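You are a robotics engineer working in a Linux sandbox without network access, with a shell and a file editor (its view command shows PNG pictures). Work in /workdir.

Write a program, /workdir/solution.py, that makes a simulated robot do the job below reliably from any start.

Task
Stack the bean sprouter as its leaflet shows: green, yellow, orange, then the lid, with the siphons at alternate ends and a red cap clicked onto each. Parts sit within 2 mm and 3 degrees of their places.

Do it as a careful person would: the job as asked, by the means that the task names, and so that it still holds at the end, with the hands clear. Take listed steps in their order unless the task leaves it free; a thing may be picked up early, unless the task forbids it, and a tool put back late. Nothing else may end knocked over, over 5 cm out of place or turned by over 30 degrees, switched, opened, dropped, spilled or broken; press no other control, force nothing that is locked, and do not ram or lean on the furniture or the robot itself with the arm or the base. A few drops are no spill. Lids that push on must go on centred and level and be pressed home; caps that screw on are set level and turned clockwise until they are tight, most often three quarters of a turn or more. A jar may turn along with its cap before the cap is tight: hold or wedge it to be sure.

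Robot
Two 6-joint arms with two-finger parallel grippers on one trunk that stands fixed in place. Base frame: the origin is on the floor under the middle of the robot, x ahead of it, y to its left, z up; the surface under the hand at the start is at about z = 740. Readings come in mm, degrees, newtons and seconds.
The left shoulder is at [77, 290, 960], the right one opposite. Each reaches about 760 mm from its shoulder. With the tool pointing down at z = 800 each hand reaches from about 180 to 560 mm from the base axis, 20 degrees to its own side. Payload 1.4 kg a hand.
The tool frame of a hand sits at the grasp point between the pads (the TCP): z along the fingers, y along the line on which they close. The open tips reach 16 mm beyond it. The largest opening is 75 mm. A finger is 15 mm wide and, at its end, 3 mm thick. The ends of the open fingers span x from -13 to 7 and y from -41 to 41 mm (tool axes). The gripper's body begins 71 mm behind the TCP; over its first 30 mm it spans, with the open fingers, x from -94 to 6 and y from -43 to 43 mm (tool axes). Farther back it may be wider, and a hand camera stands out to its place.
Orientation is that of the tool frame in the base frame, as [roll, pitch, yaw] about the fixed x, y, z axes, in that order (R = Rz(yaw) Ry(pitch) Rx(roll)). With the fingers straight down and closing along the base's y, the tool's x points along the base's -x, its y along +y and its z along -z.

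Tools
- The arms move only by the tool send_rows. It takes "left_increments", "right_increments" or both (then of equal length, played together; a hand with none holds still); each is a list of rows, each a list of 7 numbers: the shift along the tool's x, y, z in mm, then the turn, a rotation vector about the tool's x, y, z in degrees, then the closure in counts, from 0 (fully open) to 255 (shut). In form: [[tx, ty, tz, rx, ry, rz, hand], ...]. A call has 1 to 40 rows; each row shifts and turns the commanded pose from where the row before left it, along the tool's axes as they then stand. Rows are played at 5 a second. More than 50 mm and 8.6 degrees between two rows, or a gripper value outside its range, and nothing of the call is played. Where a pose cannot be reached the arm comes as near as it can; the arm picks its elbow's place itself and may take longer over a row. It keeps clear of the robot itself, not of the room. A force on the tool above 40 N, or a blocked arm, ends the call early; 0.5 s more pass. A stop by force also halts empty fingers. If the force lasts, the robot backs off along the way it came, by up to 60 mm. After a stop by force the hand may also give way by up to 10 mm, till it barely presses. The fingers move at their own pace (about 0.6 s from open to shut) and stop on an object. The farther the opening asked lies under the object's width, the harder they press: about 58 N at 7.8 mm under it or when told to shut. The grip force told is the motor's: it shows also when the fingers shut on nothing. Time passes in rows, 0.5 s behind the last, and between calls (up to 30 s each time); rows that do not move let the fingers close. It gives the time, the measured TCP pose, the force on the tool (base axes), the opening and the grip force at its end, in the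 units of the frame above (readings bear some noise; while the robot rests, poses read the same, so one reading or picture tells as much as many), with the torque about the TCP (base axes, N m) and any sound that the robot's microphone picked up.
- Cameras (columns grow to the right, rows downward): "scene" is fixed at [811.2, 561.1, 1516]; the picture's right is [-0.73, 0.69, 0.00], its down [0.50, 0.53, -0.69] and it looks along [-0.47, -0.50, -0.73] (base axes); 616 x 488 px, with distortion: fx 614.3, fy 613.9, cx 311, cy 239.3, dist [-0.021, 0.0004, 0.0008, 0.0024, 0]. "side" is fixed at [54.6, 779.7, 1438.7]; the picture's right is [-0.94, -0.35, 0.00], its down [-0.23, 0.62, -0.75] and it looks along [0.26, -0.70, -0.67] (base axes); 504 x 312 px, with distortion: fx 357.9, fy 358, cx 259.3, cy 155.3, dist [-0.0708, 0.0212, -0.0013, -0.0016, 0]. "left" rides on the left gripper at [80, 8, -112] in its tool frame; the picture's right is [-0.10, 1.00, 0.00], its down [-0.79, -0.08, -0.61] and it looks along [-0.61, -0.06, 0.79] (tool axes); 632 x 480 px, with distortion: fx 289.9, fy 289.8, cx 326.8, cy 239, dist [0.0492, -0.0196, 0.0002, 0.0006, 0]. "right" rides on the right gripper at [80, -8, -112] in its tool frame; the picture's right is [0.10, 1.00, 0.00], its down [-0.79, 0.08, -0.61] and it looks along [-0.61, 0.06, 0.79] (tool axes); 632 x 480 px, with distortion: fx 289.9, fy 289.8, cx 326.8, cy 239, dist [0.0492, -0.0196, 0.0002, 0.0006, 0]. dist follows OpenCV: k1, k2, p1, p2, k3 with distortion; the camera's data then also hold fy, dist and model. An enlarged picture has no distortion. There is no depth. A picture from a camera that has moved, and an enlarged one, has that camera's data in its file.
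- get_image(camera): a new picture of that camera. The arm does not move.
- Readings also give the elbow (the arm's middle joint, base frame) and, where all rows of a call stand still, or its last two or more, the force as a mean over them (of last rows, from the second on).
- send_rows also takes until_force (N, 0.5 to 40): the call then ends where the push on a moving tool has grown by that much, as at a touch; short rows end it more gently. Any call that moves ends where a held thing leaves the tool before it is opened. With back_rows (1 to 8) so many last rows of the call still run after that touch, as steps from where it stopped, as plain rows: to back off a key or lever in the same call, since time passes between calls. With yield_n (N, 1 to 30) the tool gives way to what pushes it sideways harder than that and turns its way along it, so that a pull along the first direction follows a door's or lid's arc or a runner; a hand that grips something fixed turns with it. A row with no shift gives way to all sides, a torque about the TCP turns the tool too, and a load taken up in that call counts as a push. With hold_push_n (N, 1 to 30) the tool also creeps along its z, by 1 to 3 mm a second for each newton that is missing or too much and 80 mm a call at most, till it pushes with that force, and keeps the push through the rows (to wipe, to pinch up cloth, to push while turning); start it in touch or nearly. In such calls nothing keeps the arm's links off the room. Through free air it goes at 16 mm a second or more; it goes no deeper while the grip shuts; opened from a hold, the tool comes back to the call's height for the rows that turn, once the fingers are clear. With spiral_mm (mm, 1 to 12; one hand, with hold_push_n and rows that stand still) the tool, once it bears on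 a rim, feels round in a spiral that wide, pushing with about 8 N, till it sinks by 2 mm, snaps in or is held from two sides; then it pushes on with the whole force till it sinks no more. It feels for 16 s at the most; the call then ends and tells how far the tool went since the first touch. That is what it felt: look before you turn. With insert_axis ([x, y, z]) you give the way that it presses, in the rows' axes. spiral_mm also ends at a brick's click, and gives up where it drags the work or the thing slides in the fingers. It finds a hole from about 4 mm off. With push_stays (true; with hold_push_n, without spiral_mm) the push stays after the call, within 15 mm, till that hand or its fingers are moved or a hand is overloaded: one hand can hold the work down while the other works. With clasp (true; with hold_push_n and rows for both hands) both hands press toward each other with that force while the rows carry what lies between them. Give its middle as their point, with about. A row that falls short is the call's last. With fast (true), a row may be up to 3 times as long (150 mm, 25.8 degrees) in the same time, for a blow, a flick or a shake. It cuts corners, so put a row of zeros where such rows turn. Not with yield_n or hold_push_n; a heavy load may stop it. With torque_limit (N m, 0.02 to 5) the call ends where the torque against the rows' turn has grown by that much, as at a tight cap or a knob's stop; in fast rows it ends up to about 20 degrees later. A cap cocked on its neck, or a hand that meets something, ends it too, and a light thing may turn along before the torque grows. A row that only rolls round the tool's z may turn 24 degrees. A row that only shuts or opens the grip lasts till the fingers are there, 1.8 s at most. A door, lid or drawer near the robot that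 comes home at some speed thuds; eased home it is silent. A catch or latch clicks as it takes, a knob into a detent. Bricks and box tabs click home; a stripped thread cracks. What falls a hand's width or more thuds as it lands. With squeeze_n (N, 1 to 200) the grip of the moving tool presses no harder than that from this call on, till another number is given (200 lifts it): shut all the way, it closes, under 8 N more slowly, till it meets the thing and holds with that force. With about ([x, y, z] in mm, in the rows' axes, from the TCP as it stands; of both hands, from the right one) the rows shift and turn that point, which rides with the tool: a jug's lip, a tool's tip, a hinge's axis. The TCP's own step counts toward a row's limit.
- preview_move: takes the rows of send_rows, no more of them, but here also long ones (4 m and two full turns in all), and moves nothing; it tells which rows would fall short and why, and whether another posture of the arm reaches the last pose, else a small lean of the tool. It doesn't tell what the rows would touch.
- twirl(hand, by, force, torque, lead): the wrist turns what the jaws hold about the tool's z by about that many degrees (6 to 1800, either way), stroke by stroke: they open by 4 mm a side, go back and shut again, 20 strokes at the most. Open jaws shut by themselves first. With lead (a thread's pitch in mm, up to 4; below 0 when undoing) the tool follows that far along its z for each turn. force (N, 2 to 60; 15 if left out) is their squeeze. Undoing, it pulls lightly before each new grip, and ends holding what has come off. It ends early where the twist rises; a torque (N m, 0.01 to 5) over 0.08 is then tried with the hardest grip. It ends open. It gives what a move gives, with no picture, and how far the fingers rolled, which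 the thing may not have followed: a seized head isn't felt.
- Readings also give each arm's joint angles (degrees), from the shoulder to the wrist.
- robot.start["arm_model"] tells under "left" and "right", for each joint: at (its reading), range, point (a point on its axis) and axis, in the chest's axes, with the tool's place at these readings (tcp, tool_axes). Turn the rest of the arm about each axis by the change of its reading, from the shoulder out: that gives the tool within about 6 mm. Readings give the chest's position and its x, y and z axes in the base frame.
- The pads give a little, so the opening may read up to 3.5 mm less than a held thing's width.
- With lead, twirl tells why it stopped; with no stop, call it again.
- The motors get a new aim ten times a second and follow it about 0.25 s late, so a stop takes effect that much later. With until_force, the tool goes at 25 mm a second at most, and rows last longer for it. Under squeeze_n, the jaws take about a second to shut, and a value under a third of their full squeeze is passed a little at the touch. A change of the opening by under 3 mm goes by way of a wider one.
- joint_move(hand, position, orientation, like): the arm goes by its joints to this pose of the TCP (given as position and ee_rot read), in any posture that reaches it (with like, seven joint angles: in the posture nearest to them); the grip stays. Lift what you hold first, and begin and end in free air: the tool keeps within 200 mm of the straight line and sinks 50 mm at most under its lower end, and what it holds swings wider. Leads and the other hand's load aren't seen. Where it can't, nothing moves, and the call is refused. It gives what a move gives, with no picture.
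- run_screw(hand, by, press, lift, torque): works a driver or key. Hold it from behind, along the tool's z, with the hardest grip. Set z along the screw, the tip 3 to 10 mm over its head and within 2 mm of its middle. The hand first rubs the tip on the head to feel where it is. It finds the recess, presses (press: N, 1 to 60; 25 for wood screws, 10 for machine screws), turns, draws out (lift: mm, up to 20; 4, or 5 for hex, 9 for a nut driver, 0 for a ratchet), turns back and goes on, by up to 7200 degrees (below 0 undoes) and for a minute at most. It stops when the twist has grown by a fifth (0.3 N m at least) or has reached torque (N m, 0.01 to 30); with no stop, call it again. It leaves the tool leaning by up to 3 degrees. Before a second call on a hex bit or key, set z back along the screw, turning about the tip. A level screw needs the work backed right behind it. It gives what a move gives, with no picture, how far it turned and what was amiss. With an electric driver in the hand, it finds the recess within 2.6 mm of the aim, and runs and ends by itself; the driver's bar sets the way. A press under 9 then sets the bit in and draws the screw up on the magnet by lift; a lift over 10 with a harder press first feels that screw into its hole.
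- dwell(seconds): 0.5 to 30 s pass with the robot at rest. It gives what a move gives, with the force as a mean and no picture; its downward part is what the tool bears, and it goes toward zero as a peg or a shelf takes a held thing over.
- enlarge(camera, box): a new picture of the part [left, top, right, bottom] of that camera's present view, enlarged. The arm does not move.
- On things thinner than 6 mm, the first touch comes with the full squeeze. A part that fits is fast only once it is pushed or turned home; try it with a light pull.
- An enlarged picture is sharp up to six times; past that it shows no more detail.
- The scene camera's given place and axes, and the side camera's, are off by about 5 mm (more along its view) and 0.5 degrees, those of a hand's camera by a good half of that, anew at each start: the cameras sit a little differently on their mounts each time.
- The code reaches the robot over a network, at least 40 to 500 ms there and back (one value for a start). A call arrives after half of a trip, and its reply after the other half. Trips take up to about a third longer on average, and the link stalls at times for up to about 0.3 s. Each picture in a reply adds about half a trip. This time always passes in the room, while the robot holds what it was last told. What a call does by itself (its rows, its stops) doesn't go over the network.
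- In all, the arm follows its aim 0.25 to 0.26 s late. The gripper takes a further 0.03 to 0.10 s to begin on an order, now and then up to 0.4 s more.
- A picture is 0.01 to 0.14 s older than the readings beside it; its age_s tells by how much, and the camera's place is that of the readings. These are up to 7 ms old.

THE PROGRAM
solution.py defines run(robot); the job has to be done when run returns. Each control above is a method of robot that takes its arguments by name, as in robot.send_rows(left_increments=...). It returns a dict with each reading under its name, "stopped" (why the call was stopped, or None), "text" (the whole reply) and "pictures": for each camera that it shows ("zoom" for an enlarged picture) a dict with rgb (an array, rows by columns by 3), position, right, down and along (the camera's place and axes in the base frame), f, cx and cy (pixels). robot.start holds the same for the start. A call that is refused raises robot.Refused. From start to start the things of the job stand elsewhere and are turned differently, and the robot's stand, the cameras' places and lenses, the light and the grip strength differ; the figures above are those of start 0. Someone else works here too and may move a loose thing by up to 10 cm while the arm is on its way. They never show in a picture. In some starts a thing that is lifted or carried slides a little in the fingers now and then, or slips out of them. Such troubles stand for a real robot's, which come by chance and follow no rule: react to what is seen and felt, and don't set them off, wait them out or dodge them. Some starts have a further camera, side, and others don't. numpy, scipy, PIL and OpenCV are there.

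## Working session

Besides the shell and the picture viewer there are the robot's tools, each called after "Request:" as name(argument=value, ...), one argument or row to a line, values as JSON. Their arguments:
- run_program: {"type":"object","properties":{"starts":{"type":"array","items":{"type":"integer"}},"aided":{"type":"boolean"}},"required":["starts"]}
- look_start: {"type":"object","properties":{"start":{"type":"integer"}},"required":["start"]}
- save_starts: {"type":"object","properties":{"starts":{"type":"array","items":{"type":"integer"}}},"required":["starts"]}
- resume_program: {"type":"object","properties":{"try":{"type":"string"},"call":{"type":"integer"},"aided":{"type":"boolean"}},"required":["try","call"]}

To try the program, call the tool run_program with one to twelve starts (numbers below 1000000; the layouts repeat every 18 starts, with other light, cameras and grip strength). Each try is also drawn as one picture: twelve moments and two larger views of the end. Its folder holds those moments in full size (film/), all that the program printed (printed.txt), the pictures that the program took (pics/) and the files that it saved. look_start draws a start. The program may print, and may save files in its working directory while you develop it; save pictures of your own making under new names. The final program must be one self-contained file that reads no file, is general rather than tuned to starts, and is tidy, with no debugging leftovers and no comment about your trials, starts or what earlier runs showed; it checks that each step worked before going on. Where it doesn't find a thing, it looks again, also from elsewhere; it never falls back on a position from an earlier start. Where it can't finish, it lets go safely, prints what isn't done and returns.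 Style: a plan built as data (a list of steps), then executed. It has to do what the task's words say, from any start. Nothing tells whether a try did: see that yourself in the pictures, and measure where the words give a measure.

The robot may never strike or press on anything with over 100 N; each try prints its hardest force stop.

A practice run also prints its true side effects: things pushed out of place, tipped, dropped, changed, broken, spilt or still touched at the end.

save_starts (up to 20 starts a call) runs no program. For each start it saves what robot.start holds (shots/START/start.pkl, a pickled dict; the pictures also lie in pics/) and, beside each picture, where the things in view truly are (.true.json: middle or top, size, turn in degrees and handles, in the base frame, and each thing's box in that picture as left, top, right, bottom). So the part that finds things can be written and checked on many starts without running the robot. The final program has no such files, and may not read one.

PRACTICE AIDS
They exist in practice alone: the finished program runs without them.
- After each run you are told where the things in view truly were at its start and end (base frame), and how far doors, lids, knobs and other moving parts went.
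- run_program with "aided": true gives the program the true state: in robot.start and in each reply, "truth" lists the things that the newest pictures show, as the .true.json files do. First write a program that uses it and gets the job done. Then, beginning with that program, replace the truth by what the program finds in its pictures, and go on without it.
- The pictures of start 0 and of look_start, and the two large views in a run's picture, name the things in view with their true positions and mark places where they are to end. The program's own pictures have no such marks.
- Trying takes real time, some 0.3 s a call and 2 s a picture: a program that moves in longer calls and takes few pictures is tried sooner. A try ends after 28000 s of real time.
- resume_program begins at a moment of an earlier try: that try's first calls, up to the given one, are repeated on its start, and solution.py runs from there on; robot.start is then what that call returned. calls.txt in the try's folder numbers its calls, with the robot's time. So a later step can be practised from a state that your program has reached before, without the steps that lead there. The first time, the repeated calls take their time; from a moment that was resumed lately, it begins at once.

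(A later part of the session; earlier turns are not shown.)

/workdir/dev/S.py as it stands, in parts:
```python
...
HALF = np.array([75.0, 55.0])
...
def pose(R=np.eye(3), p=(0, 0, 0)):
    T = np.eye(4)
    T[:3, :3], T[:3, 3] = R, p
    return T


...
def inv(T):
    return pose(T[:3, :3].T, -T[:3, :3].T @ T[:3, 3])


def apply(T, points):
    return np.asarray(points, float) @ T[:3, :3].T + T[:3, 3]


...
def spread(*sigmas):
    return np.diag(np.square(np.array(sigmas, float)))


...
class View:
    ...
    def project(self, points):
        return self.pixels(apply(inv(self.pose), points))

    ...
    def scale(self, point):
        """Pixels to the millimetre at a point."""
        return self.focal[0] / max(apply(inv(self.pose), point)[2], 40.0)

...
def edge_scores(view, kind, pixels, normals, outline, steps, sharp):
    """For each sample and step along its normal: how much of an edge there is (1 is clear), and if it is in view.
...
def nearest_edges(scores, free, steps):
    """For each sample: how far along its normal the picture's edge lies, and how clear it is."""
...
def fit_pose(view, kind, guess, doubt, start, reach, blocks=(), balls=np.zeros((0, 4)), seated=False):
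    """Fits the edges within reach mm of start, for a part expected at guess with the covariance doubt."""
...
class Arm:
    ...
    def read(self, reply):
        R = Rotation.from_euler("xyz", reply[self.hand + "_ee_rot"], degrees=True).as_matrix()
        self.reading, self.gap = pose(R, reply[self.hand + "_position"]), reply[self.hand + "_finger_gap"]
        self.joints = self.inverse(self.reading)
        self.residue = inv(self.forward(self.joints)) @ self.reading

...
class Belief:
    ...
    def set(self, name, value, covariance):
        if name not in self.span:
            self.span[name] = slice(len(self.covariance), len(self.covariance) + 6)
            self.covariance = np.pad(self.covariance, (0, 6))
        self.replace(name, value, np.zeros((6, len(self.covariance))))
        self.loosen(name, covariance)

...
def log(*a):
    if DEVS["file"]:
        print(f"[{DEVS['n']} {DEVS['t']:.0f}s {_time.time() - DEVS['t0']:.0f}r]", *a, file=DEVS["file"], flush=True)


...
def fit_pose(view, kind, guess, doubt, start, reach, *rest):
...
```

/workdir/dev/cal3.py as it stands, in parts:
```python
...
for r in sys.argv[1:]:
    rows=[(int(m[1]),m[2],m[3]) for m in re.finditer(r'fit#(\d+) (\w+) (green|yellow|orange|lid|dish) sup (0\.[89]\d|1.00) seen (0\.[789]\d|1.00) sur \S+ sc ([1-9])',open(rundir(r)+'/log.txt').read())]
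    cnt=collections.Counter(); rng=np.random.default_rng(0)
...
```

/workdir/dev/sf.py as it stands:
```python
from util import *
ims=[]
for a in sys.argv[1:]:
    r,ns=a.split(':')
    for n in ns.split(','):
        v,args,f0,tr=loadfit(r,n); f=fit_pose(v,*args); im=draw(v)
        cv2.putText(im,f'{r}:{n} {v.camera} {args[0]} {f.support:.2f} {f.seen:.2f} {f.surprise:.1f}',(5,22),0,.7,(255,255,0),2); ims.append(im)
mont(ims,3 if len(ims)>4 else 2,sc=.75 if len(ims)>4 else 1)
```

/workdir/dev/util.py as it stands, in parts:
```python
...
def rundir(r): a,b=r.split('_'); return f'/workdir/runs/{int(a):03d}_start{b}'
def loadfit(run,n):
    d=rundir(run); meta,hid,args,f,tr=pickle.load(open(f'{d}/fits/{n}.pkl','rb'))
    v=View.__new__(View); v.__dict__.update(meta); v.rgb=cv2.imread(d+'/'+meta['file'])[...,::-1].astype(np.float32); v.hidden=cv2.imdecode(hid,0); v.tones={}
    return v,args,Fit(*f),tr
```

```bash
cd /workdir; W=200 dev/sm 22_3 22_7 22_8 22_9 22_10 22_11
```

```text
== 22_3
20 MOVE green left cost 0.6 lean 0 (0.4 0) E[0.3 0 0.9] S[0.7 0.6 0.2] S[0.7 0.1 0] 
58 MOVE cap 1 left cost 1.5 lean 0 (0.4 0.1) E[0.3 -0.1 7.1] 
102 MOVE yellow right cost 1.7 lean 20 (-0.9 -1.4) (-0.1 0.4) E[-0.7 -0.7 -1.2] S[0.1 0.3 0.2] S[0.3 0 0.1] 
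142 MOVE cap 3 left cost 1.4 lean 0 (1.3 -1) (0 0.4) E[-0.2 0.1 8.1] 
190 MOVE orange left cost 2.3 lean 20 (0.2 -0.4) E[0.1 0 0.7] S[0.7 0.5 0.1] S[0.6 0.1 0.1] 
230 MOVE cap 2 left cost 2.4 lean 10 (1 1.3) (-0.1 0.5) E[-0.2 0.7 8.3] 
289 MOVE lid left cost 2.1 lean 20 (-0.7 1.3) (-0.2 0.2) E[-0.5 -0.4 0.9] S[1.1 0.8 0.4] S[0.9 0.1 0.1] 
333 PRINT The sprouter is stacked. 

== 22_7
19 MOVE green left cost 2.3 lean 20 
27 PRINT green onto dish: green not seen where expected 
31 MOVE green left cost 2.3 lean 20 (2.5 1.3) (-0.5 -0.1) E[-0.1 -0.7 1] S[0.6 0.9 0.4] S[0.9 0.1 0.2] 
71 MOVE cap 3 right cost 1.7 lean 0 (-2.3 -0.1) (-0.1 0) E[-0.6 0.1 8.2] 
120 MOVE yellow right cost 1.7 lean 10 (-0.9 1.9) (1.2 -1.1) (-0.5 1.1) (0.6 0) E[1.1 -0.6 -0.1] (-1.5 0.4) (0.1 0.7) E[0.7 1.3 -0.1] (-0.6 -0.7) E[0.8 0.8 -0.4] (-1.8 -0.4) (-0.7 -0.4) E[0.8 0.1 -0.2
206 MOVE cap 2 right cost 4.2 lean 30 (-1 1.1) (-1.1 0.6) (0.3 -0.1) E[-0.6 -0.1 7.2] 
268 MOVE orange left cost 3.7 lean 30 (0.2 -3.1) (1.7 -2.4) (0.9 -0.7) (-0.4 -0.3) E[-3.2 2.2 4.8] (-0.2 4.3) (0.9 -2.5) (-1.2 0.9) (0.4 -2.5) (-0.3 2.7) E[-1.6 4.7 7.7] (0.2 2) (0.8 0.3) (0.3 0.4) E[
470 MOVE cap 1 right cost 3 lean 20 (-0.6 -0.1) E[0.1 -0.2 9.4] 
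511 MOVE lid right cost 2.7 lean 30 (-0.6 0) E[-2.2 -0.7 0.5] (2 0.7) (1.9 0.9) (0.7 -0.3) E[-0.2 -0.5 0.7] S[1 0.6 0.2] S[1 0.1 0.1] 
566 PRINT The sprouter is stacked. 

== 22_8
25 MOVE green left cost 0.7 lean 0 (1.5 -0.2) (-0.6 -0.9) (-0.5 -1) (1.5 0) (-3.8 2.7) E[-2 2 3.2] (-0.8 -0.5) (0.7 -0.4) (1.1 -0.8) (0.9 0) E[1.5 -1.2 7.1] (-0.1 -1.4) (-1.2 0) (-0.7 0.1) E[-0.1 -0.3
124 MOVE cap 3 left cost 1.4 lean 0 (-0.8 0) (-0.1 0) E[-0.3 -0.1 7.7] 
173 MOVE yellow left cost 1.4 lean 10 (2.9 0.5) (0.6 0.6) (0.3 -0.6) E[-5.3 0.5 5.5] (0.8 0.2) (0.7 0.3) E[-8.9 1.1 6.4] (2.1 -0.2) (0.7 -0.1) E[-6.7 1.1 5.7] (1.8 0.9) (0.4 -0.4) E[-6.9 0.7 6.3] (0.2
338 MOVE cap 2 left cost 1.4 lean 0 (-0.3 0.9) (0.5 0.2) E[0.1 0.2 8.8] 
387 MOVE orange left cost 0.7 lean 0 (-0.5 0.3) E[1.4 -0.6 -0.5] (-1.2 0.7) E[-7.6 0.2 5.6] (-0.6 0.5) (-0.4 0.1) E[1.7 -1.5 -0.5] (-5.9 0.3) (-1.3 0.9) E[-4.5 0.9 8.5] (-0.9 0.7) E[1.6 1.4 8.5] (-3.2
574 MOVE orange left cost 0.8 lean 0 (9.1 1.7) (1.1 -0.7) (0.1 0.2) E[1.3 -0.5 -0.5] (-1.1 1.4) (-1.6 -0.5) (0.4 0.2) (-0.9 0.9) E[1.5 0 -0.2] (-3.6 1.1) (-1.5 0.8) E[-0.9 -0.1 0.3] 

== 22_9
19 MOVE green left cost 0.6 lean 0 (1.4 -1) (-0.1 0.6) E[0.2 0 0.8] S[0.3 0.4 0.2] S[0.4 0 0] 
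57 MOVE cap 1 left cost 1.4 lean 0 (0.3 0.4) E[0.3 0.2 8.3] 
99 MOVE yellow left cost 1 lean 10 (-0.2 0.3) E[-0.3 0.8 -0.1] (-0.8 -0.9) (0.4 -0.5) E[0.3 -0.2 0.4] S[0.5 0.1 0.4] S[0.4 0 0.1] 
148 MOVE cap 2 left cost 1.5 lean 0 (-0.8 -1.4) (0.1 -0.4) E[-0.4 -0.1 8.1] 
200 MOVE orange left cost 1.3 lean 0 (0.7 -0.1) (-2 1.2) (1.6 -0.6) (-2.3 1.6) (-0.4 0.2) E[0.6 -1.9 4.5] (-3.1 0.6) (0.3 0.1) E[0.2 -2.2 4.7] (-1.8 0.5) (-0.6 -0.2) E[-0.4 -3.9 5.4] (-0.4 -1.8) (-1.7
346 MOVE cap 3 left cost 2.1 lean 10 (-0.1 0.1) E[-0.6 0.4 8.3] 
392 MOVE lid left cost 1.1 lean 10 (-0.9 1.1) (0.7 -0.1) E[0.7 -0.8 0.8] (-1 1.2) (-0.3 0.6) E[-0.2 0.3 0.4] S[0.6 0.5 0.1] S[0.5 0.1 0.1] 
449 PRINT The sprouter is stacked. 

== 22_10
24 MOVE green left cost 0.7 lean 0 (1.4 1.3) (0.6 -0.9) (-0.5 -0.5) E[0.2 -0.8 1.6] (-0.5 0.3) E[-0.4 0 1.3] S[0.4 0.9 0.5] S[0.4 0.2 0.2] 
82 MOVE cap 1 left cost 1.5 lean 0 (-0.6 -0.7) (-0.8 -0.2) (0.5 -0.1) E[-0.1 -0.1 8.1] 
139 MOVE yellow right cost 1.3 lean 10 (0.1 -0.1) E[-0.2 0 -0.5] S[0.3 0.1 0.1] S[0.4 0 0.1] 
177 MOVE cap 2 left cost 1.8 lean 0 
195 PRINT cap onto yellow: cap 2 not seen where expected 
201 MOVE cap 3 left cost 2.4 lean 0 
230 PRINT cap onto yellow: cap 3 has left the fingers 
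235 MOVE cap 3 left cost 1.7 lean 0 (-0.4 -1.1) (0.3 -0.4) E[0.8 0.2 15.2] (-0.3 -0.3) E[0.4 0.5 15.2] (-0.4 -0.3) E[0.6 0.9 15.2] (-0.6 -0.4) (-0.7 -0.6) (0.5 0.3) E[1 1.1 15.2] (-0.2 -0.2) E[0.4 0.8

== 22_11
98 MOVE green left cost 1 lean 0 (0.6 0.5) (-0.5 -0.2) E[0 -0.6 1.4] S[0.4 1.4 0.4] S[0.7 0.1 0] 
137 MOVE cap 2 left cost 2.4 lean 10 
146 PRINT cap onto green: cap 2 not seen where expected 
151 MOVE cap 1 left cost 2.5 lean 10 (-0.1 -1.4) (-0.1 0.3) E[-0.1 0.3 8] 
195 MOVE yellow right cost 5.9 lean 30 
229 MOVE yellow left cost 1.1 lean 10 (2.4 -2) (-0.2 0) E[0.3 10.1 7.5] (-4.3 -2.7) (3.8 0.1) (0.8 0.2) E[1.4 2.4 0.2] (0.7 -2.3) (-0.3 -1.1) E[-3.8 0.1 4.3] (1.2 -2.5) (-8 0) (6.5 1.4) (0.7 -2.7) (-3
407 MOVE cap 3 left cost 2.7 lean 10 (2.2 1.2) (0.2 0.4) E[0 -0.6 7.4] 
459 MOVE orange left cost 6.6 lean 30 
501 MOVE orange left cost 1.4 lean 10 (-0.4 -0.4) E[0.2 -4 4.4] (0.5 1.2) (-0.4 0.4) E[0.4 -5.1 5.3] (-0.4 0.7) (-0.4 0) E[0 -4.3 4.4] (0.5 1.4) (0 0.2) E[0.2 -4.5 4.6] (-0.4 1.8) (-0.5 0.2) E[5 -1.5 
700 PRINT orange onto yellow: orange doesn't go into its place 
```

```bash
cd /workdir; dev/lg 22_8 173 250 'fit#|rows|preview|loosened' | cut -c1-150; echo; dev/lg 22_11 501 560 'fit#|rows|preview|loosened'| cut -c1-150; echo; dev/lg 22_9 200 260 'fit#|rows|preview|loosened'| cut -c1-150; echo;  dev/lg 22_10 235 300 'fit#|rows|preview|loosened'| cut -c1-150
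```

```text
173 MOVE yellow left cost 1.4 base green grasp [-0.1 -53.5 37.1] lean 10 q [55 70 44 66 100 -91] [29 29 100 53 100 -74] to [454.2 177.1 814.3] off [-0
173 watch right 501 dist 616 elev 0.47 frame 0.0
184 grasp miss [-0.2 0 -1.9 -0.2 -0.1 -0.3]
192 watch right 311 dist 378 elev 0.43 frame 0.06
202 miss [2.9 0.5 11.9 -0.1 -0.4 0.2] relerr [-0.6 -2.9 0.9]
206 miss [0.6 0.6 12.1 0 0 0] relerr [0 -2.8 1.1]
210 miss [0.3 -0.6 11.9 -0.1 0.1 0.1] relerr [-0.1 -3.3 0.9]
213 enter [-5.3 0.5 5.5 0.3 2.2 0.1] relerr [-0.1 -3.9 1.5]
219 miss [0.8 0.2 11.7 -0.2 -0.4 0] relerr [-0.3 -4.8 2.7]
223 miss [0.7 0.3 12.1 0 0.1 0] relerr [-0.4 -4.9 2.1]
226 enter [-8.9 1.1 6.4 0.4 1.8 0.3] relerr [0.5 -1.4 1.4]
232 miss [2.1 -0.2 8.5 0 -0.9 -0.1] relerr [-0.1 -3.8 1.5]
237 miss [0.7 -0.1 12.1 0 -0.1 -0.2] relerr [-0.7 -3.7 1.1]
240 enter [-6.7 1.1 5.7 0.3 2.3 -0.2] relerr [-0.1 -2.8 1.7]
246 miss [1.8 0.9 10.6 -0.1 -0.6 0] relerr [0.1 -3.9 1.6]
249 miss [0.4 -0.4 11.6 -0.1 0.2 0.1] relerr [0 -4.4 1.6]

501 missing set()
501 MOVE orange left cost 1.4 base yellow grasp [0.1 53.5 37.1] lean 10 q [7 34 113 39 98 -52] [18 41 73 65 100 -100] to [562.4 205.1 850.5] off [1.2 
501 watch right 341 dist 484 elev 0.52 frame 0.0
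516 grasp miss [0.6 0.2 0.1 0 -0.1 0]
528 watch right 369 dist 473 elev 0.52 frame 0.01
537 miss [-0.4 -0.4 12 0 -0.3 -0.2] relerr [-1.4 1.3 0]
540 enter [0.2 -4 4.4 -1.2 -0.1 0] relerr [0.7 0.5 0.4]
547 miss [0.5 1.2 8.2 0.8 0.1 0] relerr [-2.1 2.8 0.2]
550 miss [-0.4 0.4 11.9 -0.1 0.1 -0.1] relerr [-2.1 2.8 -0.1]
553 enter [0.4 -5.1 5.3 -1.4 -0.1 -0.1] relerr [0.7 0.2 1.3]
559 miss [-0.4 0.7 10.5 0.3 0.1 -0.3] relerr [-2.2 0.9 1.5]

200 MOVE orange left cost 1.3 base yellow grasp [1.5 53.5 37] lean 0 q [-9 40 100 41 90 -101] [31 32 84 64 90 -13] to [415.8 157.3 850.6] off [0.2 -1 
200 watch right 397 dist 417 elev 0.46 frame 0.0
210 grasp miss [-0.4 -0.8 -0.5 -0.1 0.2 0.2]
218 watch right 389 dist 414 elev 0.45 frame 0.0
228 miss [0.7 -0.1 11.4 -0.1 0 0.4] relerr [-0.3 -0.5 0.4]
231 miss [-2 1.2 12.9 0 0.1 -0.4] relerr [0.8 -2.3 0.9]
234 miss [1.6 -0.6 11.7 -0.2 -0.2 0.4] relerr [0.5 -0.6 0.7]
238 miss [-2.3 1.6 12.8 -0.2 0.2 -0.5] relerr [-0.4 -2.7 2.8]
242 miss [-0.4 0.2 11.4 0.1 -0.2 -0.1] relerr [-0.6 -3.5 2.4]
245 enter [0.6 -1.9 4.5 -3.1 -0.1 0.3] relerr [-0.7 -1.1 0.5]
252 miss [-3.1 0.6 10.2 1.9 0.5 0] relerr [-0.7 -1 1.1]
255 miss [0.3 0.1 11.1 0.2 -0.3 0] relerr [-0.9 -1.9 1.1]
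258 enter [0.2 -2.2 4.7 -3.3 0 -0.1] relerr [-1.2 -1.1 0.6]

235 MOVE cap 3 left cost 1.7 base yellow grasp [0.4 1.4 23] lean 0 q [53 35 112 33 90 -52] [34 49 64 67 90 -85] to [466.7 73.3 826] off [-2.2 1.1 -0.9
235 watch right 265 dist 423 elev 0.52 frame 0.0
245 grasp miss [-0.9 -0.9 1.4 0.1 -0.3 0]
253 watch right 276 dist 410 elev 0.49 frame 0.0
265 miss [-0.4 -1.1 18.3 -0.2 0.1 0] relerr [-0.7 0.6 1.8]
270 miss [0.3 -0.4 17 0.4 -0.1 0] relerr [0.1 0.1 1.5]
275 enter [0.8 0.2 15.2 0.5 -0.2 0] relerr [-0.2 1.5 1.8]
281 miss [-0.3 -0.3 15.5 -0.4 0 0] relerr [0.7 1.4 2]
286 enter [0.4 0.5 15.2 -0.2 -0.4 0] relerr [0.5 1 1.8]
292 miss [-0.4 -0.3 15.4 -0.1 0.3 0] relerr [0.6 1.4 1.9]
297 enter [0.6 0.9 15.2 0.1 -0.5 0] relerr [0.7 1.3 1.8]
```

```bash
cd /workdir; W=250 dev/lg 22_8 192 223 'preview|rows' | sed -E 's/true \[.*\] (\S+) tilt/y\1 t/' | cut -c1-130 | head -70
```

```text
192 watch right 311 dist 378 elev 0.43 frame 0.06
197 fit#404 left yellow sup 0.86 seen 0.48 sur 0.4 sc 1.8 d [0 0 0 -0.1 0 0] y-104 t 0 err [7.4 3.5 -1.8]
197 fit#405 right green sup 0.83 seen 0.69 sur 0.8 sc 2 d [0.8 0.5 4.1 0 -0.3 0] y76 t 0 err [6.5 3.3 4.3]
197 fit#406 right green sup 0.83 seen 0.69 sur 0.6 sc 2 d [0.7 0.5 4.1 0 -0.3 0] y76 t 0 err [6.5 3.3 4.3]
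197 fit#407 right green sup 0.83 seen 0.69 sur 0.6 sc 2 d [0.7 0.4 4.4 -0.1 -0.4 0] y76 t 0 err [6.5 3.2 4.5]
197 fit#408 right yellow sup 0.62 seen 0.68 sur 1.4 sc 2.1 d [1.7 0 3.4 -0.2 0.1 0] y-104 t 0 err [7 1.9 1.6]
197 fit#409 right yellow sup 0.64 seen 0.68 sur 1 sc 2.1 d [2.4 0.1 3.6 -0.2 0.1 0] y-104 t 0 err [6.9 1.2 1.8]
197 fit#410 right yellow sup 0.71 seen 0.67 sur 1.2 sc 2.1 d [5.3 0.3 4.4 -0.3 0 0.1] y-104 t 0 err [6.5 -1.6 2.6]
197 loosened left offsets right yellow
197 loosened right offsets right yellow
197 loosened yellow right yellow
197 fit#411 scene yellow sup 0.95 seen 0.25 sur 1.2 sc 2.6 d [-4.4 -2.6 1.3 -0.2 0.4 0.1] y-104 t 0 err [6.3 3.3 2.5]
197 fit#412 left yellow sup 0.86 seen 0.48 sur 0.7 sc 1.8 d [-0.4 0.8 -1.6 0 -0.1 -0.2] y-104 t 0 err [7.1 3.5 0.8]
197 fit#413 right green sup 0.75 seen 0.71 sur 1.3 sc 2 d [2.5 0.6 0.5 -0.1 -0.3 0.1] y76 t 0 err [6.9 5 0.6]
197 fit#414 right green sup 0.85 seen 0.71 sur 0.6 sc 2 d [3 0.7 0.2 -0.1 -0.3 0.1] y76 t 0 err [6.9 5.5 0.4]
197 fit#415 right green sup 0.86 seen 0.71 sur 0.5 sc 2 d [3.1 0.7 0.1 -0.1 -0.3 0.1] y76 t 0 err [6.9 5.7 0.2]
197 loosened right offsets right green
197 fit#416 right yellow sup 0.61 seen 0.69 sur 0.8 sc 2.1 d [0.2 0.6 -1 0 -0.2 -0.1] y-104 t 0 err [7.1 2.9 0.9]
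197 fit#417 right yellow sup 0.69 seen 0.69 sur 0.5 sc 2.1 d [2.6 0.9 -0.5 0 -0.3 -0.1] y-104 t 0 err [6.8 0.6 1.3]
197 fit#418 right yellow sup 0.66 seen 0.69 sur 0.4 sc 2.1 d [2.3 0.9 -0.5 0 -0.3 -0.1] y-104 t 0 err [6.8 0.9 1.3]
197 fit#419 scene yellow sup 0.95 seen 0.25 sur 0.2 sc 2.6 d [0 0 0 0 0 0] y-104 t 0 err [6.9 3.2 0.8]
202 fit#420 left yellow sup 0.92 seen 0.48 sur 0.1 sc 1.8 d [0 0 0 0 0 0] y-104 t 0 err [7.1 2.2 0]
202 fit#421 right green sup 0.81 seen 0.51 sur 0.2 sc 2.2 d [0.1 0.1 -0.1 0 0 0] y76 t 0 err [6.7 2.6 0.1]
202 fit#422 right green sup 0.81 seen 0.51 sur 0.2 sc 2.2 d [0.5 0.2 -0.4 0 0 0] y76 t 0 err [6.8 3 -0.2]
202 fit#423 right green sup 0.80 seen 0.51 sur 0.2 sc 2.2 d [0.7 0.2 -0.6 -0.1 0 0] y76 t 0 err [6.8 3.3 -0.4]
202 fit#424 right yellow sup 0.63 seen 0.74 sur 0.6 sc 2.3 d [-0.2 -0.4 0.2 0 -0.1 0.1] y-104 t 0 err [6.7 2.6 0.3]
202 fit#425 right yellow sup 0.72 seen 0.74 sur 0.9 sc 2.3 d [3 -0.1 1.4 0 -0.3 0.1] y-104 t 0 err [6.3 -0.6 1.4]
202 fit#426 right yellow sup 0.75 seen 0.74 sur 0.8 sc 2.3 d [4.3 0 1.9 -0.1 -0.4 0.2] y-104 t 0 err [6.1 -1.8 1.9]
202 loosened left offsets right yellow
202 loosened right offsets right yellow
202 fit#427 left yellow sup 0.92 seen 0.48 sur 0.1 sc 1.8 d [0 0 0 0 0 0] y-104 t 0 err [7.3 0.3 0.7]
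202 fit#428 right green sup 0.78 seen 0.51 sur 0.5 sc 2.2 d [0.8 -1.1 -0.4 -0.2 -0.1 0] y76 t 0 err [8 3 -0.2]
202 fit#429 right green sup 0.80 seen 0.51 sur 0.5 sc 2.2 d [1.3 -1 -0.7 -0.2 -0.1 0] y76 t 0 err [8 3.5 -0.5]
202 fit#430 right green sup 0.81 seen 0.51 sur 0.4 sc 2.2 d [1.6 -1 -1.1 -0.2 0 0] y76 t 0 err [8.1 3.8 -0.9]
202 fit#431 right yellow sup 0.72 seen 0.74 sur 0.5 sc 2.3 d [0.8 0.1 0.3 0 0 0] y-104 t 0 err [6.3 -0.6 1.3]
202 fit#432 right yellow sup 0.74 seen 0.74 sur 0.5 sc 2.3 d [1.9 0.1 0.7 -0.1 -0.1 0] y-104 t 0 err [6.1 -1.7 1.7]
202 fit#433 right yellow sup 0.74 seen 0.74 sur 0.4 sc 2.3 d [2.3 0.2 0.9 -0.2 -0.2 0.1] y-104 t 0 err [6 -2.1 1.9]
202 miss [2.9 0.5 11.9 -0.1 -0.4 0.2] relerr [-0.6 -2.9 0.9]
206 fit#434 left yellow sup 0.92 seen 0.48 sur 0.1 sc 1.8 d [0 0 0 0 0 0] y-104 t 0 err [6.8 0.5 1.2]
206 fit#435 right green sup 0.81 seen 0.51 sur 0.2 sc 2.2 d [0.2 0.1 -0.2 0 0 0] y76 t 0 err [6.8 2.7 0]
206 fit#436 right green sup 0.83 seen 0.51 sur 0.3 sc 2.2 d [0.7 0.1 -0.5 0 0 0] y76 t 0 err [6.9 3.2 -0.3]
206 fit#437 right green sup 0.82 seen 0.51 sur 0.3 sc 2.2 d [1 0.2 -0.9 -0.1 0.1 0] y76 t 0 err [6.9 3.6 -0.6]
206 fit#438 right yellow sup 0.76 seen 0.75 sur 0.4 sc 2.3 d [0.8 0.2 0.1 0 -0.1 0] y-104 t 0 err [6.8 -0.5 1.4]
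206 fit#439 right yellow sup 0.75 seen 0.74 sur 0.4 sc 2.3 d [1.4 0.2 0.3 -0.1 -0.1 0] y-104 t 0 err [6.7 -1 1.6]
206 fit#440 right yellow sup 0.75 seen 0.74 sur 0.3 sc 2.3 d [1.7 0.2 0.4 -0.1 -0.1 0] y-104 t 0 err [6.7 -1.3 1.7]
206 miss [0.6 0.6 12.1 0 0 0] relerr [0 -2.8 1.1]
210 fit#441 left yellow sup 0.92 seen 0.48 sur 0.1 sc 1.8 d [0 0 0 0 0 0] y-104 t 0 err [7 -0.7 1.1]
210 fit#442 right green sup 0.82 seen 0.51 sur 0.6 sc 2.2 d [0.5 0.3 0.2 0 0 0] y76 t 0 err [6.6 3 0.4]
210 fit#443 right green sup 0.82 seen 0.51 sur 0.3 sc 2.2 d [0.9 0.3 0 0 -0.1 0] y76 t 0 err [6.7 3.4 0.2]
210 fit#444 right green sup 0.82 seen 0.51 sur 0.2 sc 2.2 d [1.2 0.4 -0.3 -0.1 0 0] y76 t 0 err [6.7 3.7 -0.1]
210 fit#445 right yellow sup 0.76 seen 0.74 sur 0.3 sc 2.3 d [0.1 -0.2 0 0 0.1 0] y-104 t 0 err [6.7 -0.9 1.2]
210 fit#446 right yellow sup 0.75 seen 0.74 sur 0.2 sc 2.3 d [0.5 -0.2 0.2 0 0 0.1] y-104 t 0 err [6.7 -1.2 1.3]
210 fit#447 right yellow sup 0.74 seen 0.74 sur 0.1 sc 2.3 d [0.6 -0.2 0.3 0 0 0.1] y-104 t 0 err [6.6 -1.4 1.4]
210 miss [0.3 -0.6 11.9 -0.1 0.1 0.1] relerr [-0.1 -3.3 0.9]
213 fit#448 left yellow sup 0.89 seen 0.48 sur 0.3 sc 1.8 d [0 0.1 0.2 0.1 0 0] y-104 t 3 err [6.1 -1.4 0.2]
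213 fit#449 right green sup 0.68 seen 0.51 sur 2.9 sc 2.2 d [0.9 0.1 0.8 -0.1 0.1 -0.2] y75 t 1 err [6.9 3.4 0.1]
213 fit#450 right green sup 0.72 seen 0.51 sur 0.9 sc 2.2 d [0.7 0.2 1.4 0 0 -0.3] y75 t 1 err [6.8 3.2 0.6]
213 fit#451 right green sup 0.73 seen 0.51 sur 0.5 sc 2.2 d [1.4 0.2 0.8 -0.3 0.1 -0.5] y75 t 1 err [6.9 3.9 0.1]
213 fit#452 right yellow sup 0.79 seen 0.66 sur 0.9 sc 2.3 d [-0.7 0.4 0.8 0.1 0.4 0] y-104 t 3 err [6.6 -1 0.8]
213 fit#453 right yellow sup 0.83 seen 0.66 sur 0.8 sc 2.2 d [-3.9 0.2 -0.4 0.2 0.6 -0.1] y-104 t 3 err [7.1 2.2 -0.3]
213 fit#454 right yellow sup 0.78 seen 0.65 sur 0.4 sc 2.2 d [-2.9 0.5 1 0.1 -0.3 0.2] y-104 t 3 err [7.2 1.4 1]
213 enter [-5.3 0.5 5.5 0.3 2.2 0.1] relerr [-0.1 -3.9 1.5]
219 fit#455 left yellow sup 0.94 seen 0.48 sur 0.5 sc 1.8 d [0 0 -0.1 -0.1 0 0] y-104 t 0 err [6.6 -0.2 2.2]
219 fit#456 right green sup 0.75 seen 0.52 sur 2.2 sc 2.2 d [-0.6 0.3 -0.8 0.1 -0.1 0] y76 t 0 err [6.2 3.4 -0.5]
219 fit#457 right green sup 0.84 seen 0.52 sur 0.3 sc 2.2 d [-0.6 0.4 -1.3 0 0.1 0] y76 t 0 err [6.1 3.6 -1.1]
219 fit#458 right green sup 0.84 seen 0.52 sur 0.3 sc 2.2 d [-0.5 0.4 -1.4 0 0.1 0] y76 t 0 err [6.1 3.6 -1.1]
219 loosened right offsets right green
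219 fit#459 right yellow sup 0.79 seen 0.74 sur 0.7 sc 2.3 d [0.6 -0.2 0.6 -0.1 -0.1 0] y-104 t 0 err [6.4 -0.7 2.9]
219 fit#460 right yellow sup 0.80 seen 0.74 sur 0.4 sc 2.3 d [1.3 -0.1 0.9 -0.2 -0.2 0] y-104 t 0 err [6.3 -1.3 3.2]
219 fit#461 right yellow sup 0.79 seen 0.74 sur 0.3 sc 2.3 d [1.5 -0.1 1 -0.2 -0.2 0.1] y-104 t 0 err [6.3 -1.5 3.2]
```

```bash
cd /workdir; python3 dev/sf.py 22_8:420,421,424,426
```

```text
(no output)
```

View /workdir/pics/a.png

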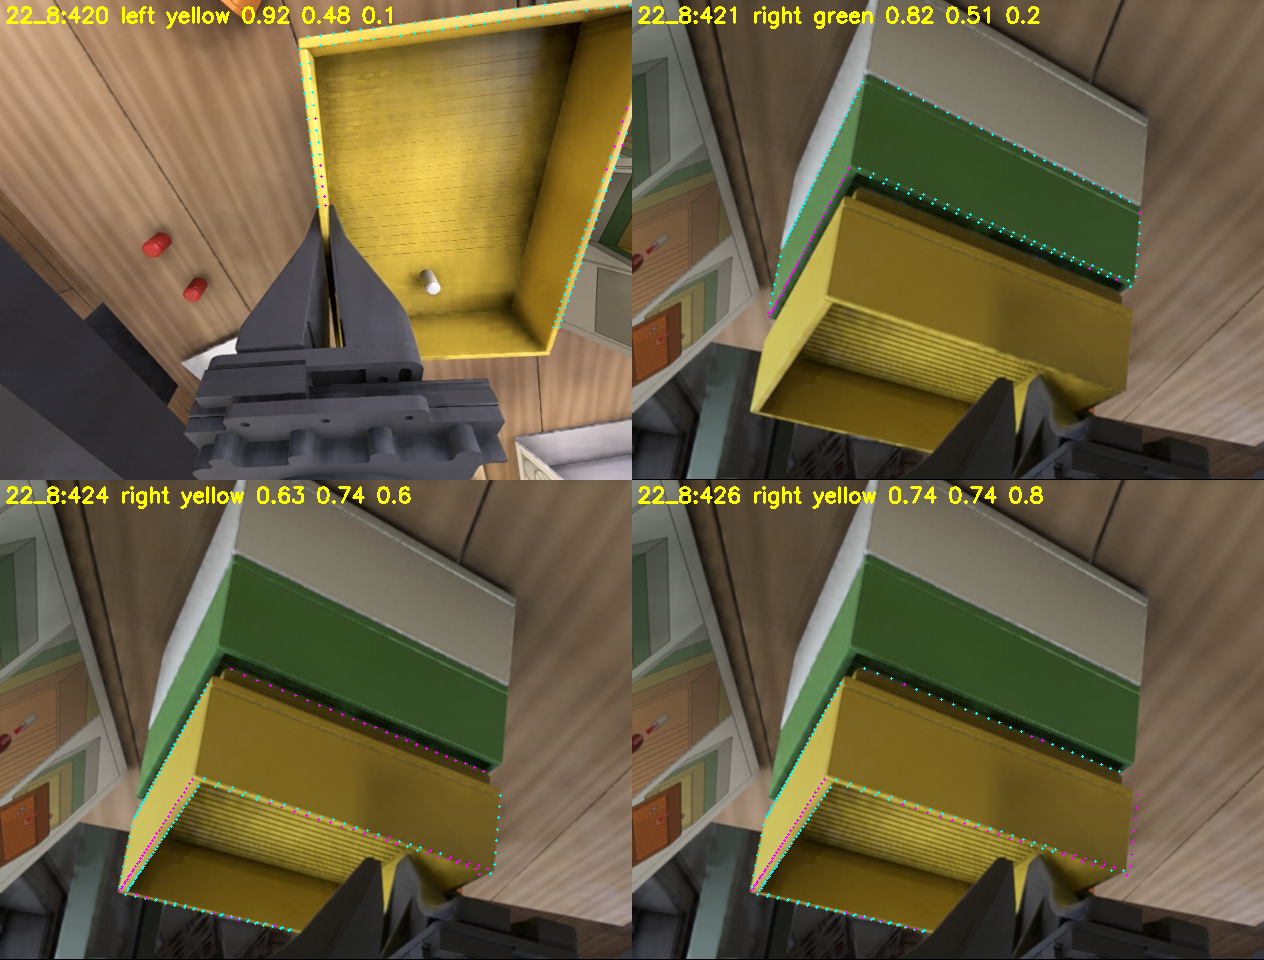

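```bash
cd /workdir; W=250 dev/lg 22_10 253 276 'preview' | sed -E 's/true \[.*\] (\S+) tilt/t/' | cut -c1-120 | head -50
```

```text
253 rows left 17 [466.9 48.2 900.3] F [1.9 -0.8 0.6] gap 14.6 
253 watch right 276 dist 410 elev 0.49 frame 0.0
259 fit#569 left yellow sup 0.87 seen 0.83 sur 1.8 sc 2.1 d [0.7 4.1 -2.1 0.4 -0.2 0] t 0 err [-1.7 13.9 -2.1]
259 fit#570 left cap sup 1.00 seen 0.39 sur 0.2 sc 7.6 d [0 0 0 -0.1 0.1 0] t 179 err [-3.9 10.2 1.5]
259 fit#571 left siphon sup 0.84 seen 1.00 sur 1.1 sc 5.5 d [-0.2 -0.2 0 -0.2 0 0] 
259 fit#572 right yellow sup 0.92 seen 0.94 sur 0.2 sc 2.9 d [0 0 0.1 0 0 0] t 0 err [-2.9 10.4 0.1]
259 fit#573 right cap sup 0.85 seen 0.41 sur 1.1 sc 4.5 d [0.3 0 0.1 -0.1 0.2 0] t 179 err [-3.5 10.3 1.8]
259 fit#574 right siphon sup 0.97 seen 0.73 sur 0.7 sc 4.4 d [-0.1 0 0 0 0 0] 
259 fit#575 scene yellow sup 0.97 seen 0.93 sur 0.9 sc 2.7 d [0.1 0.1 0 -0.1 0 0] t 0 err [-3 10.7 0.1]
259 fit#576 scene cap sup 0.89 seen 0.54 sur 1.7 sc 3.9 d [0.2 0.2 0.3 -0.4 0.4 0] t 179 err [-3.4 10.8 2.1]
259 fit#577 scene siphon sup 0.75 seen 1.00 sur 0.6 sc 3.8 d [0.1 0.1 0 0 0 0] 
260 rows left 7 [467.8 51.7 870.9] F [2.1 -1.5 1.1] gap 14.6 
261 rows left 9 [467 51.8 869.6] F [1.1 0.1 0.5] gap 14.6 
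265 fit#578 left yellow sup 0.87 seen 0.79 sur 1.5 sc 1.5 d [0.9 1.6 -1 0.1 -0.2 0.3] t 0 err [-2.2 12.2 -1]
265 fit#579 left cap sup 0.92 seen 0.39 sur 0.3 sc 7.6 d [0 0 0 0 0 0] t 179 err [-3.9 11.1 2.1]
265 fit#580 left siphon sup 0.94 seen 0.52 sur 1.7 sc 6.1 d [-0.1 -0.2 0.4 0 -0.1 -0.1] 
265 fit#581 right yellow sup 0.89 seen 0.77 sur 0.2 sc 2.9 d [-0.1 0 0 0 0 0] t 0 err [-3.2 10.8 0.1]
265 fit#582 right cap sup 0.89 seen 0.35 sur 0.4 sc 4.4 d [-0.1 0.1 0.1 0.1 0 0] t 179 err [-3.9 11.4 1.9]
265 fit#583 right siphon sup 0.91 seen 0.47 sur 0.5 sc 4.4 d [0 0 0 0 0 0] 
265 miss [-0.4 -1.1 18.3 -0.2 0.1 0] relerr [-0.7 0.6 1.8]
266 rows left 10 [467.4 52.2 868.2] F [-0.2 0.3 -0.3] gap 14.6 
270 fit#584 left yellow sup 0.89 seen 0.78 sur 0.8 sc 1.5 d [0 0.3 -0.3 0 -0.1 0.1] t 0 err [-3.2 11.1 -0.3]
270 fit#585 left cap sup 0.95 seen 0.39 sur 0 sc 7.6 d [0 0 0 0.1 0 0] t 178 err [-3.2 10.7 1.7]
270 fit#586 left siphon sup 0.95 seen 0.42 sur 1.6 sc 6.2 d [-0.1 -0.2 0.3 0 -0.1 -0.1] 
270 fit#587 right yellow sup 0.87 seen 0.76 sur 0.1 sc 2.9 d [0 0 0 0 0 0] t 0 err [-3.2 10.8 0.1]
270 fit#588 right cap sup 0.94 seen 0.35 sur 0.2 sc 4.4 d [0 0 0 0.1 0 0] t 178 err [-3.1 10.9 1.6]
270 fit#589 right siphon sup 0.88 seen 0.43 sur 0.1 sc 4.4 d [0 0 0 0 0 0] 
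270 miss [0.3 -0.4 17 0.4 -0.1 0] relerr [0.1 0.1 1.5]
271 rows left 3 [467.9 52.7 865] F [0.7 -3.6 12.1] gap 14.6 
275 fit#590 left yellow sup 0.85 seen 0.78 sur 1.9 sc 1.5 d [0.3 0.5 -1.1 0 -0.1 0.2] t 0 err [-2.9 10.4 -1]
275 fit#591 left yellow sup 0.89 seen 0.78 sur 0.6 sc 1.5 d [0.2 0.5 -1.6 0 0.1 0.2] t 0 err [-3 10.3 -1.5]
275 fit#592 left yellow sup 0.90 seen 0.78 sur 0.6 sc 1.5 d [0.2 0.5 -1.6 0 0.1 0.2] t 0 err [-3 10.3 -1.5]
275 fit#593 left cap sup 1.00 seen 0.38 sur 0.1 sc 7.6 d [0 0.1 0 0.1 0.1 0] t 178 err [-3.9 11.1 1.2]
275 fit#594 left siphon sup 0.94 seen 0.34 sur 1.5 sc 6.2 d [-0.2 -0.2 0.2 0 -0.1 0] 
275 fit#595 right yellow sup 0.89 seen 0.75 sur 0.6 sc 2.9 d [0.2 -0.1 0 0 0 0] t 0 err [-3.2 9.9 0]
275 fit#596 right cap sup 0.82 seen 0.33 sur 1.3 sc 4.4 d [0.3 0.3 0.7 -0.3 0 0] t 178 err [-3.3 11.5 1.9]
275 fit#597 right siphon sup 0.95 seen 0.39 sur 0.1 sc 4.4 d [0 0 0 0 0 0] 
275 enter [0.8 0.2 15.2 0.5 -0.2 0] relerr [-0.2 1.5 1.8]
276 rows left 10 [467.4 52.9 865.5] F [1.7 -2.8 9.5] gap 14.6 
```

```bash
cd /workdir; W=250 dev/lg 22_10 177 246 'preview|rows|orange|lid|yellow|green' | sed -E 's/true (\[.*\]) (\S+) tilt/\1 t/; s/ d \[[^]]*\]//; s/err.*//' | cut -c1-100 | awk '{k=$1 $3; if(k!=p || ++c<2) print; if(k!=p)c=0; p=k}' | head -60
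```

```text
177 watch right 288 dist 428 elev 0.51 frame 0.0
185 fit#496 scene cap sup 0.98 seen 1.00 sur 0.4 sc 3.9 [453 156 750] t 0 
190 fit#497 scene cap sup 0.98 seen 0.65 sur 0.3 sc 3.9 [453 156 750] t 0 
201 fit#510 scene cap sup 0.98 seen 1.00 sur 0.3 sc 3.9 [453 156 750] t 0 
201 fit#511 scene cap sup 0.90 seen 1.00 sur 0.3 sc 4 [453 156 750] t 0 
201 watch right 319 dist 418 elev 0.52 frame 0.0
211 fit#525 scene cap sup 0.80 seen 1.00 sur 1.1 sc 3.7 [313 33 750] t 0 
211 fit#526 scene cap sup 0.79 seen 1.00 sur 0.3 sc 3.7 [313 33 750] t 0 
211 fit#527 right cap sup 0.97 seen 0.29 sur 0.2 sc 6.2 [313 33 750] t 0 
216 fit#528 scene cap sup 0.86 seen 0.74 sur 0.7 sc 3.7 [313 33 750] t 0 
221 fit#529 scene cap sup 0.91 seen 0.35 sur 0.4 sc 3.7 [313 33 750] t 0 
221 grasp miss [-0.3 0.1 0.5 0 0 0]
225 fit#530 left cap sup 0.15 seen 0.39 sur 0.4 sc 7.5 [309 38 799] t 1 
225 fit#531 left cap sup 0.55 seen 0.22 sur 0.7 sc 7.4 [309 38 799] t 1 
233 fit#536 left cap sup 0.96 seen 0.75 sur 0.5 sc 5.5 [289 54 750] t 180 
233 fit#537 left cap sup 0.95 seen 0.74 sur 0.3 sc 5.8 [289 54 750] t 180 
234 fit#555 right cap sup 0.62 seen 0.47 sur 1.1 sc 1 [289 54 750] t 180 
234 fit#556 right cap sup 0.65 seen 0.46 sur 0.2 sc 1 [289 54 750] t 180 
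235 watch right 265 dist 423 elev 0.52 frame 0.0
241 fit#563 left cap sup 1.00 seen 1.00 sur 0.9 sc 7.5 [289 54 750] t 180 
243 fit#564 left cap sup 0.97 seen 1.00 sur 0.6 sc 7.5 [289 54 750] t 180 
245 fit#565 left cap sup 0.91 seen 1.00 sur 1.3 sc 7.5 [289 54 750] t 180 
245 grasp miss [-0.9 -0.9 1.4 0.1 -0.3 0]
```

```bash
cd /workdir; dev/lg 22_10 82 95 rows | grep "left cap" | cut -c1-50 | head -3; dev/lg 22_10 177 222 'fit#' | cut -c1-170 | head -24;  n=$(dev/lg 22_10 84 95 rows | grep "left cap" | head -1 | sed -E 's/.*fit#([0-9]+).*/\1/'); python3 dev/sf.py 22_10:497,529,530,537,563,$n
```

```text
88 fit#315 left cap sup 0.41 seen 1.00 sur 2.6 sc 
88 fit#316 left cap sup 0.90 seen 1.00 sur 2.6 sc 
88 loosened left offsets left cap 1
177 MOVE cap 2 left cost 1.8 base yellow grasp [-0.4 -1.4 23] lean 0 q [13 44 95 41 90 88] [34 46 70 64 90 -100] to [466.8 73 826.1] off [-2.3 1.8 -0.8 3.6 0.3 -0.2]
177 watch right 288 dist 428 elev 0.51 frame 0.0
179 rows right 10 [280.9 -70 1012.3] F [2.2 0.7 0.8] gap 18.4 
181 rows left 25 [459 142.3 812.7] F [-0.8 -0.6 0.8] gap 33.5 
186 rows left 3 [456.4 143.5 799.4] F [0.2 1.2 1.3] gap 33.5 
191 rows left 6 [458.6 143.1 773.2] F [-3 1.1 0.6] gap 33.5 
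195 PRINT cap onto yellow: cap 2 not seen where expected
196 rows left 1 [458.6 143.1 773.2] F [-1.4 -0.1 0.9] gap 33.5 
197 rows left 3 [458.1 143.7 806.4] F [2 -0.8 -1.4] gap 33.5 
201 MOVE cap 3 left cost 2.4 base yellow grasp [1.3 0.8 23] lean 0 q [53 35 113 33 90 -97] [34 46 70 64 90 -100] to [466.7 73.5 826.1] off [-1.9 1.5 -1.4 3.1 1.2 0.5]
201 watch right 319 dist 418 elev 0.52 frame 0.0
203 rows right 8 [407.1 -156 1006.3] F [-3.5 -0.4 -1.8] gap 18.4 
206 rows left 40 [318.2 56.2 906.1] F [-1.3 1.4 -0.7] gap 33.5 
207 rows left 13 [304.2 23.4 804.8] F [0.1 0.3 -0.1] gap 33.5 
212 rows left 3 [304.4 25.1 792.8] F [-0.5 0.8 0.6] gap 33.5 
217 rows left 6 [304.9 24.3 767.6] F [-0.4 -0.8 0.9] gap 33.5 
221 grasp miss [-0.3 0.1 0.5 0 0 0]
222 rows left 1 [304.7 24.7 767.3] F [-0.7 -0.4 2.1] gap 15.1 
```

View /workdir/pics/a.png

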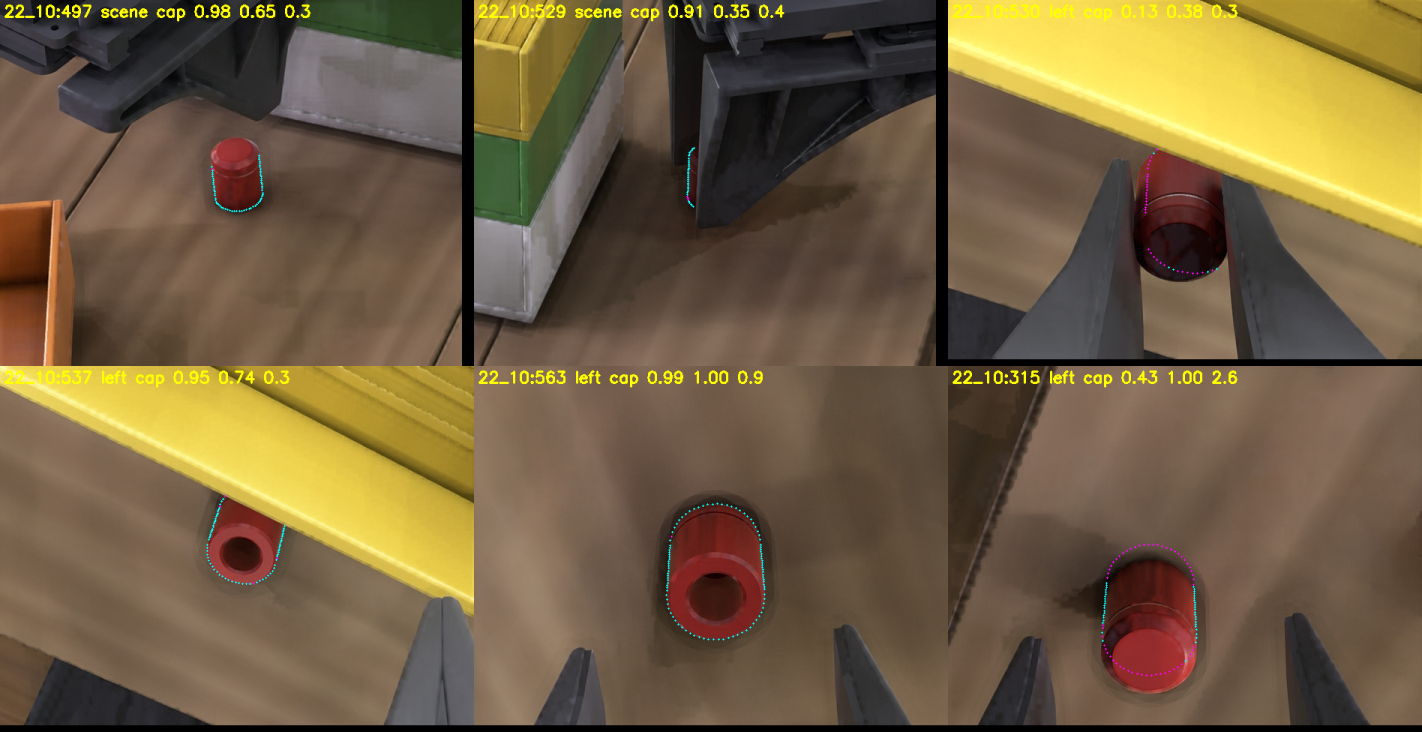

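```bash
cd /workdir/dev; cat > cal4.py <<'EOF'
from util import *
import S, collections, re
acc=collections.defaultdict(list); sup=collections.defaultdict(list)
for r in sys.argv[1:]:
    rows=[(int(m[1]),m[2],m[3]) for m in re.finditer(r'fit#(\d+) (\w+) (green|yellow|orange) sup (0\.[789]\d|1.00) seen (0\.[6789]\d|1.00) sur \S+ sc ([2-9])',open(rundir(r)+'/log.txt').read())]
    cnt=collections.Counter(); rng=np.random.default_rng(0)
    for i in rng.permutation(len(rows))[:150]:
        n,cam,kind=rows[i]
        v,args,f0,tr=loadfit(r,n)
        state='seated' if args[7] else 'table' if f0.pose[2,3]<745 else 'held'
        if cnt[state]>=(12 if state=='held' else 6) or norm(v.pose[:3,3]-f0.pose[:3,3])<200: continue
        a=list(args); a[1]=a[3]=f0.pose; a[2]=spread(20,20,20,.3,.3,1); a[4]=1
        f=fit_pose(v,*a); cnt[state]+=1
        px,nm,off,hit,seen,P,outl,res,push=v.debug
        steps=np.arange(-10,10.1)/2
        sc,fr=edge_scores(v,kind,v.project(apply(f.pose,P)),nm,outl,steps,True); o,cl=nearest_edges(sc,fr,steps)
        eye=apply(inv(f.pose),v.pose[:3,3]); scale=v.scale(f.pose[:3,3])
        e=(np.abs(P[:,:2])-HALF); ax=e.argmax(1); near=np.sign(P[np.arange(len(P)),ax])*eye[ax]>HALF[ax]
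        cls=np.select([P[:,2]<2,P[:,2]<9.5,P[:,2]<43,outl,e.max(1)>-1,near],['foot','bottom','vert','far top','near outer','near inner'],'far inner')
        for c in set(cls):
            m=(cls==c)&seen
            if m.sum()>5:
                sup[state,c].append(hit[m].mean()); m&=cl>.2
                if m.sum()>5: acc[state,c].append(np.median(o[m])/scale)
for k in sorted(acc): print(k[0],k[1],len(acc[k]),np.percentile(acc[k],[10,50,90]),'support %.2f'%np.mean(sup[k]))
EOF
python3 cal4.py 22_3 22_7 22_8 22_9 22_11 20_1 20_2 20_4 20_5
```

```text
held bottom 54 [-0.06  0.04  0.3 ] support 0.84
held far inner 107 [-0.95 -0.06  0.17] support 0.73
held far top 108 [-1.31 -0.04  0.11] support 0.79
held foot 70 [-0.23  0.06  0.4 ] support 0.79
held near inner 108 [-0.05  0.06  0.67] support 0.88
held near outer 108 [-0.17  0.09  0.25] support 0.78
held vert 107 [-0.29 -0.08  0.23] support 0.81
seated bottom 54 [-0.05  0.07  0.46] support 0.87
seated far inner 48 [-0.34  0.02  0.21] support 0.85
seated far top 48 [-0.25 -0.03  0.04] support 0.89
seated near inner 54 [0.   0.06 0.21] support 0.95
seated near outer 54 [-0.14  0.14  0.35] support 0.76
seated vert 54 [-0.4  -0.11  0.26] support 0.75
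table bottom 42 [-0.09  0.02  0.22] support 0.83
table far inner 51 [-0.07  0.04  0.21] support 0.85
table far top 51 [-0.08  0.02  0.05] support 0.93
table foot 7 [-0.38  0.21  0.36] support 0.60
table near inner 48 [0.01 0.05 0.22] support 0.98
table near outer 48 [-0.1   0.1   0.36] support 0.86
table vert 44 [-0.92 -0.12  0.03] support 0.77
```

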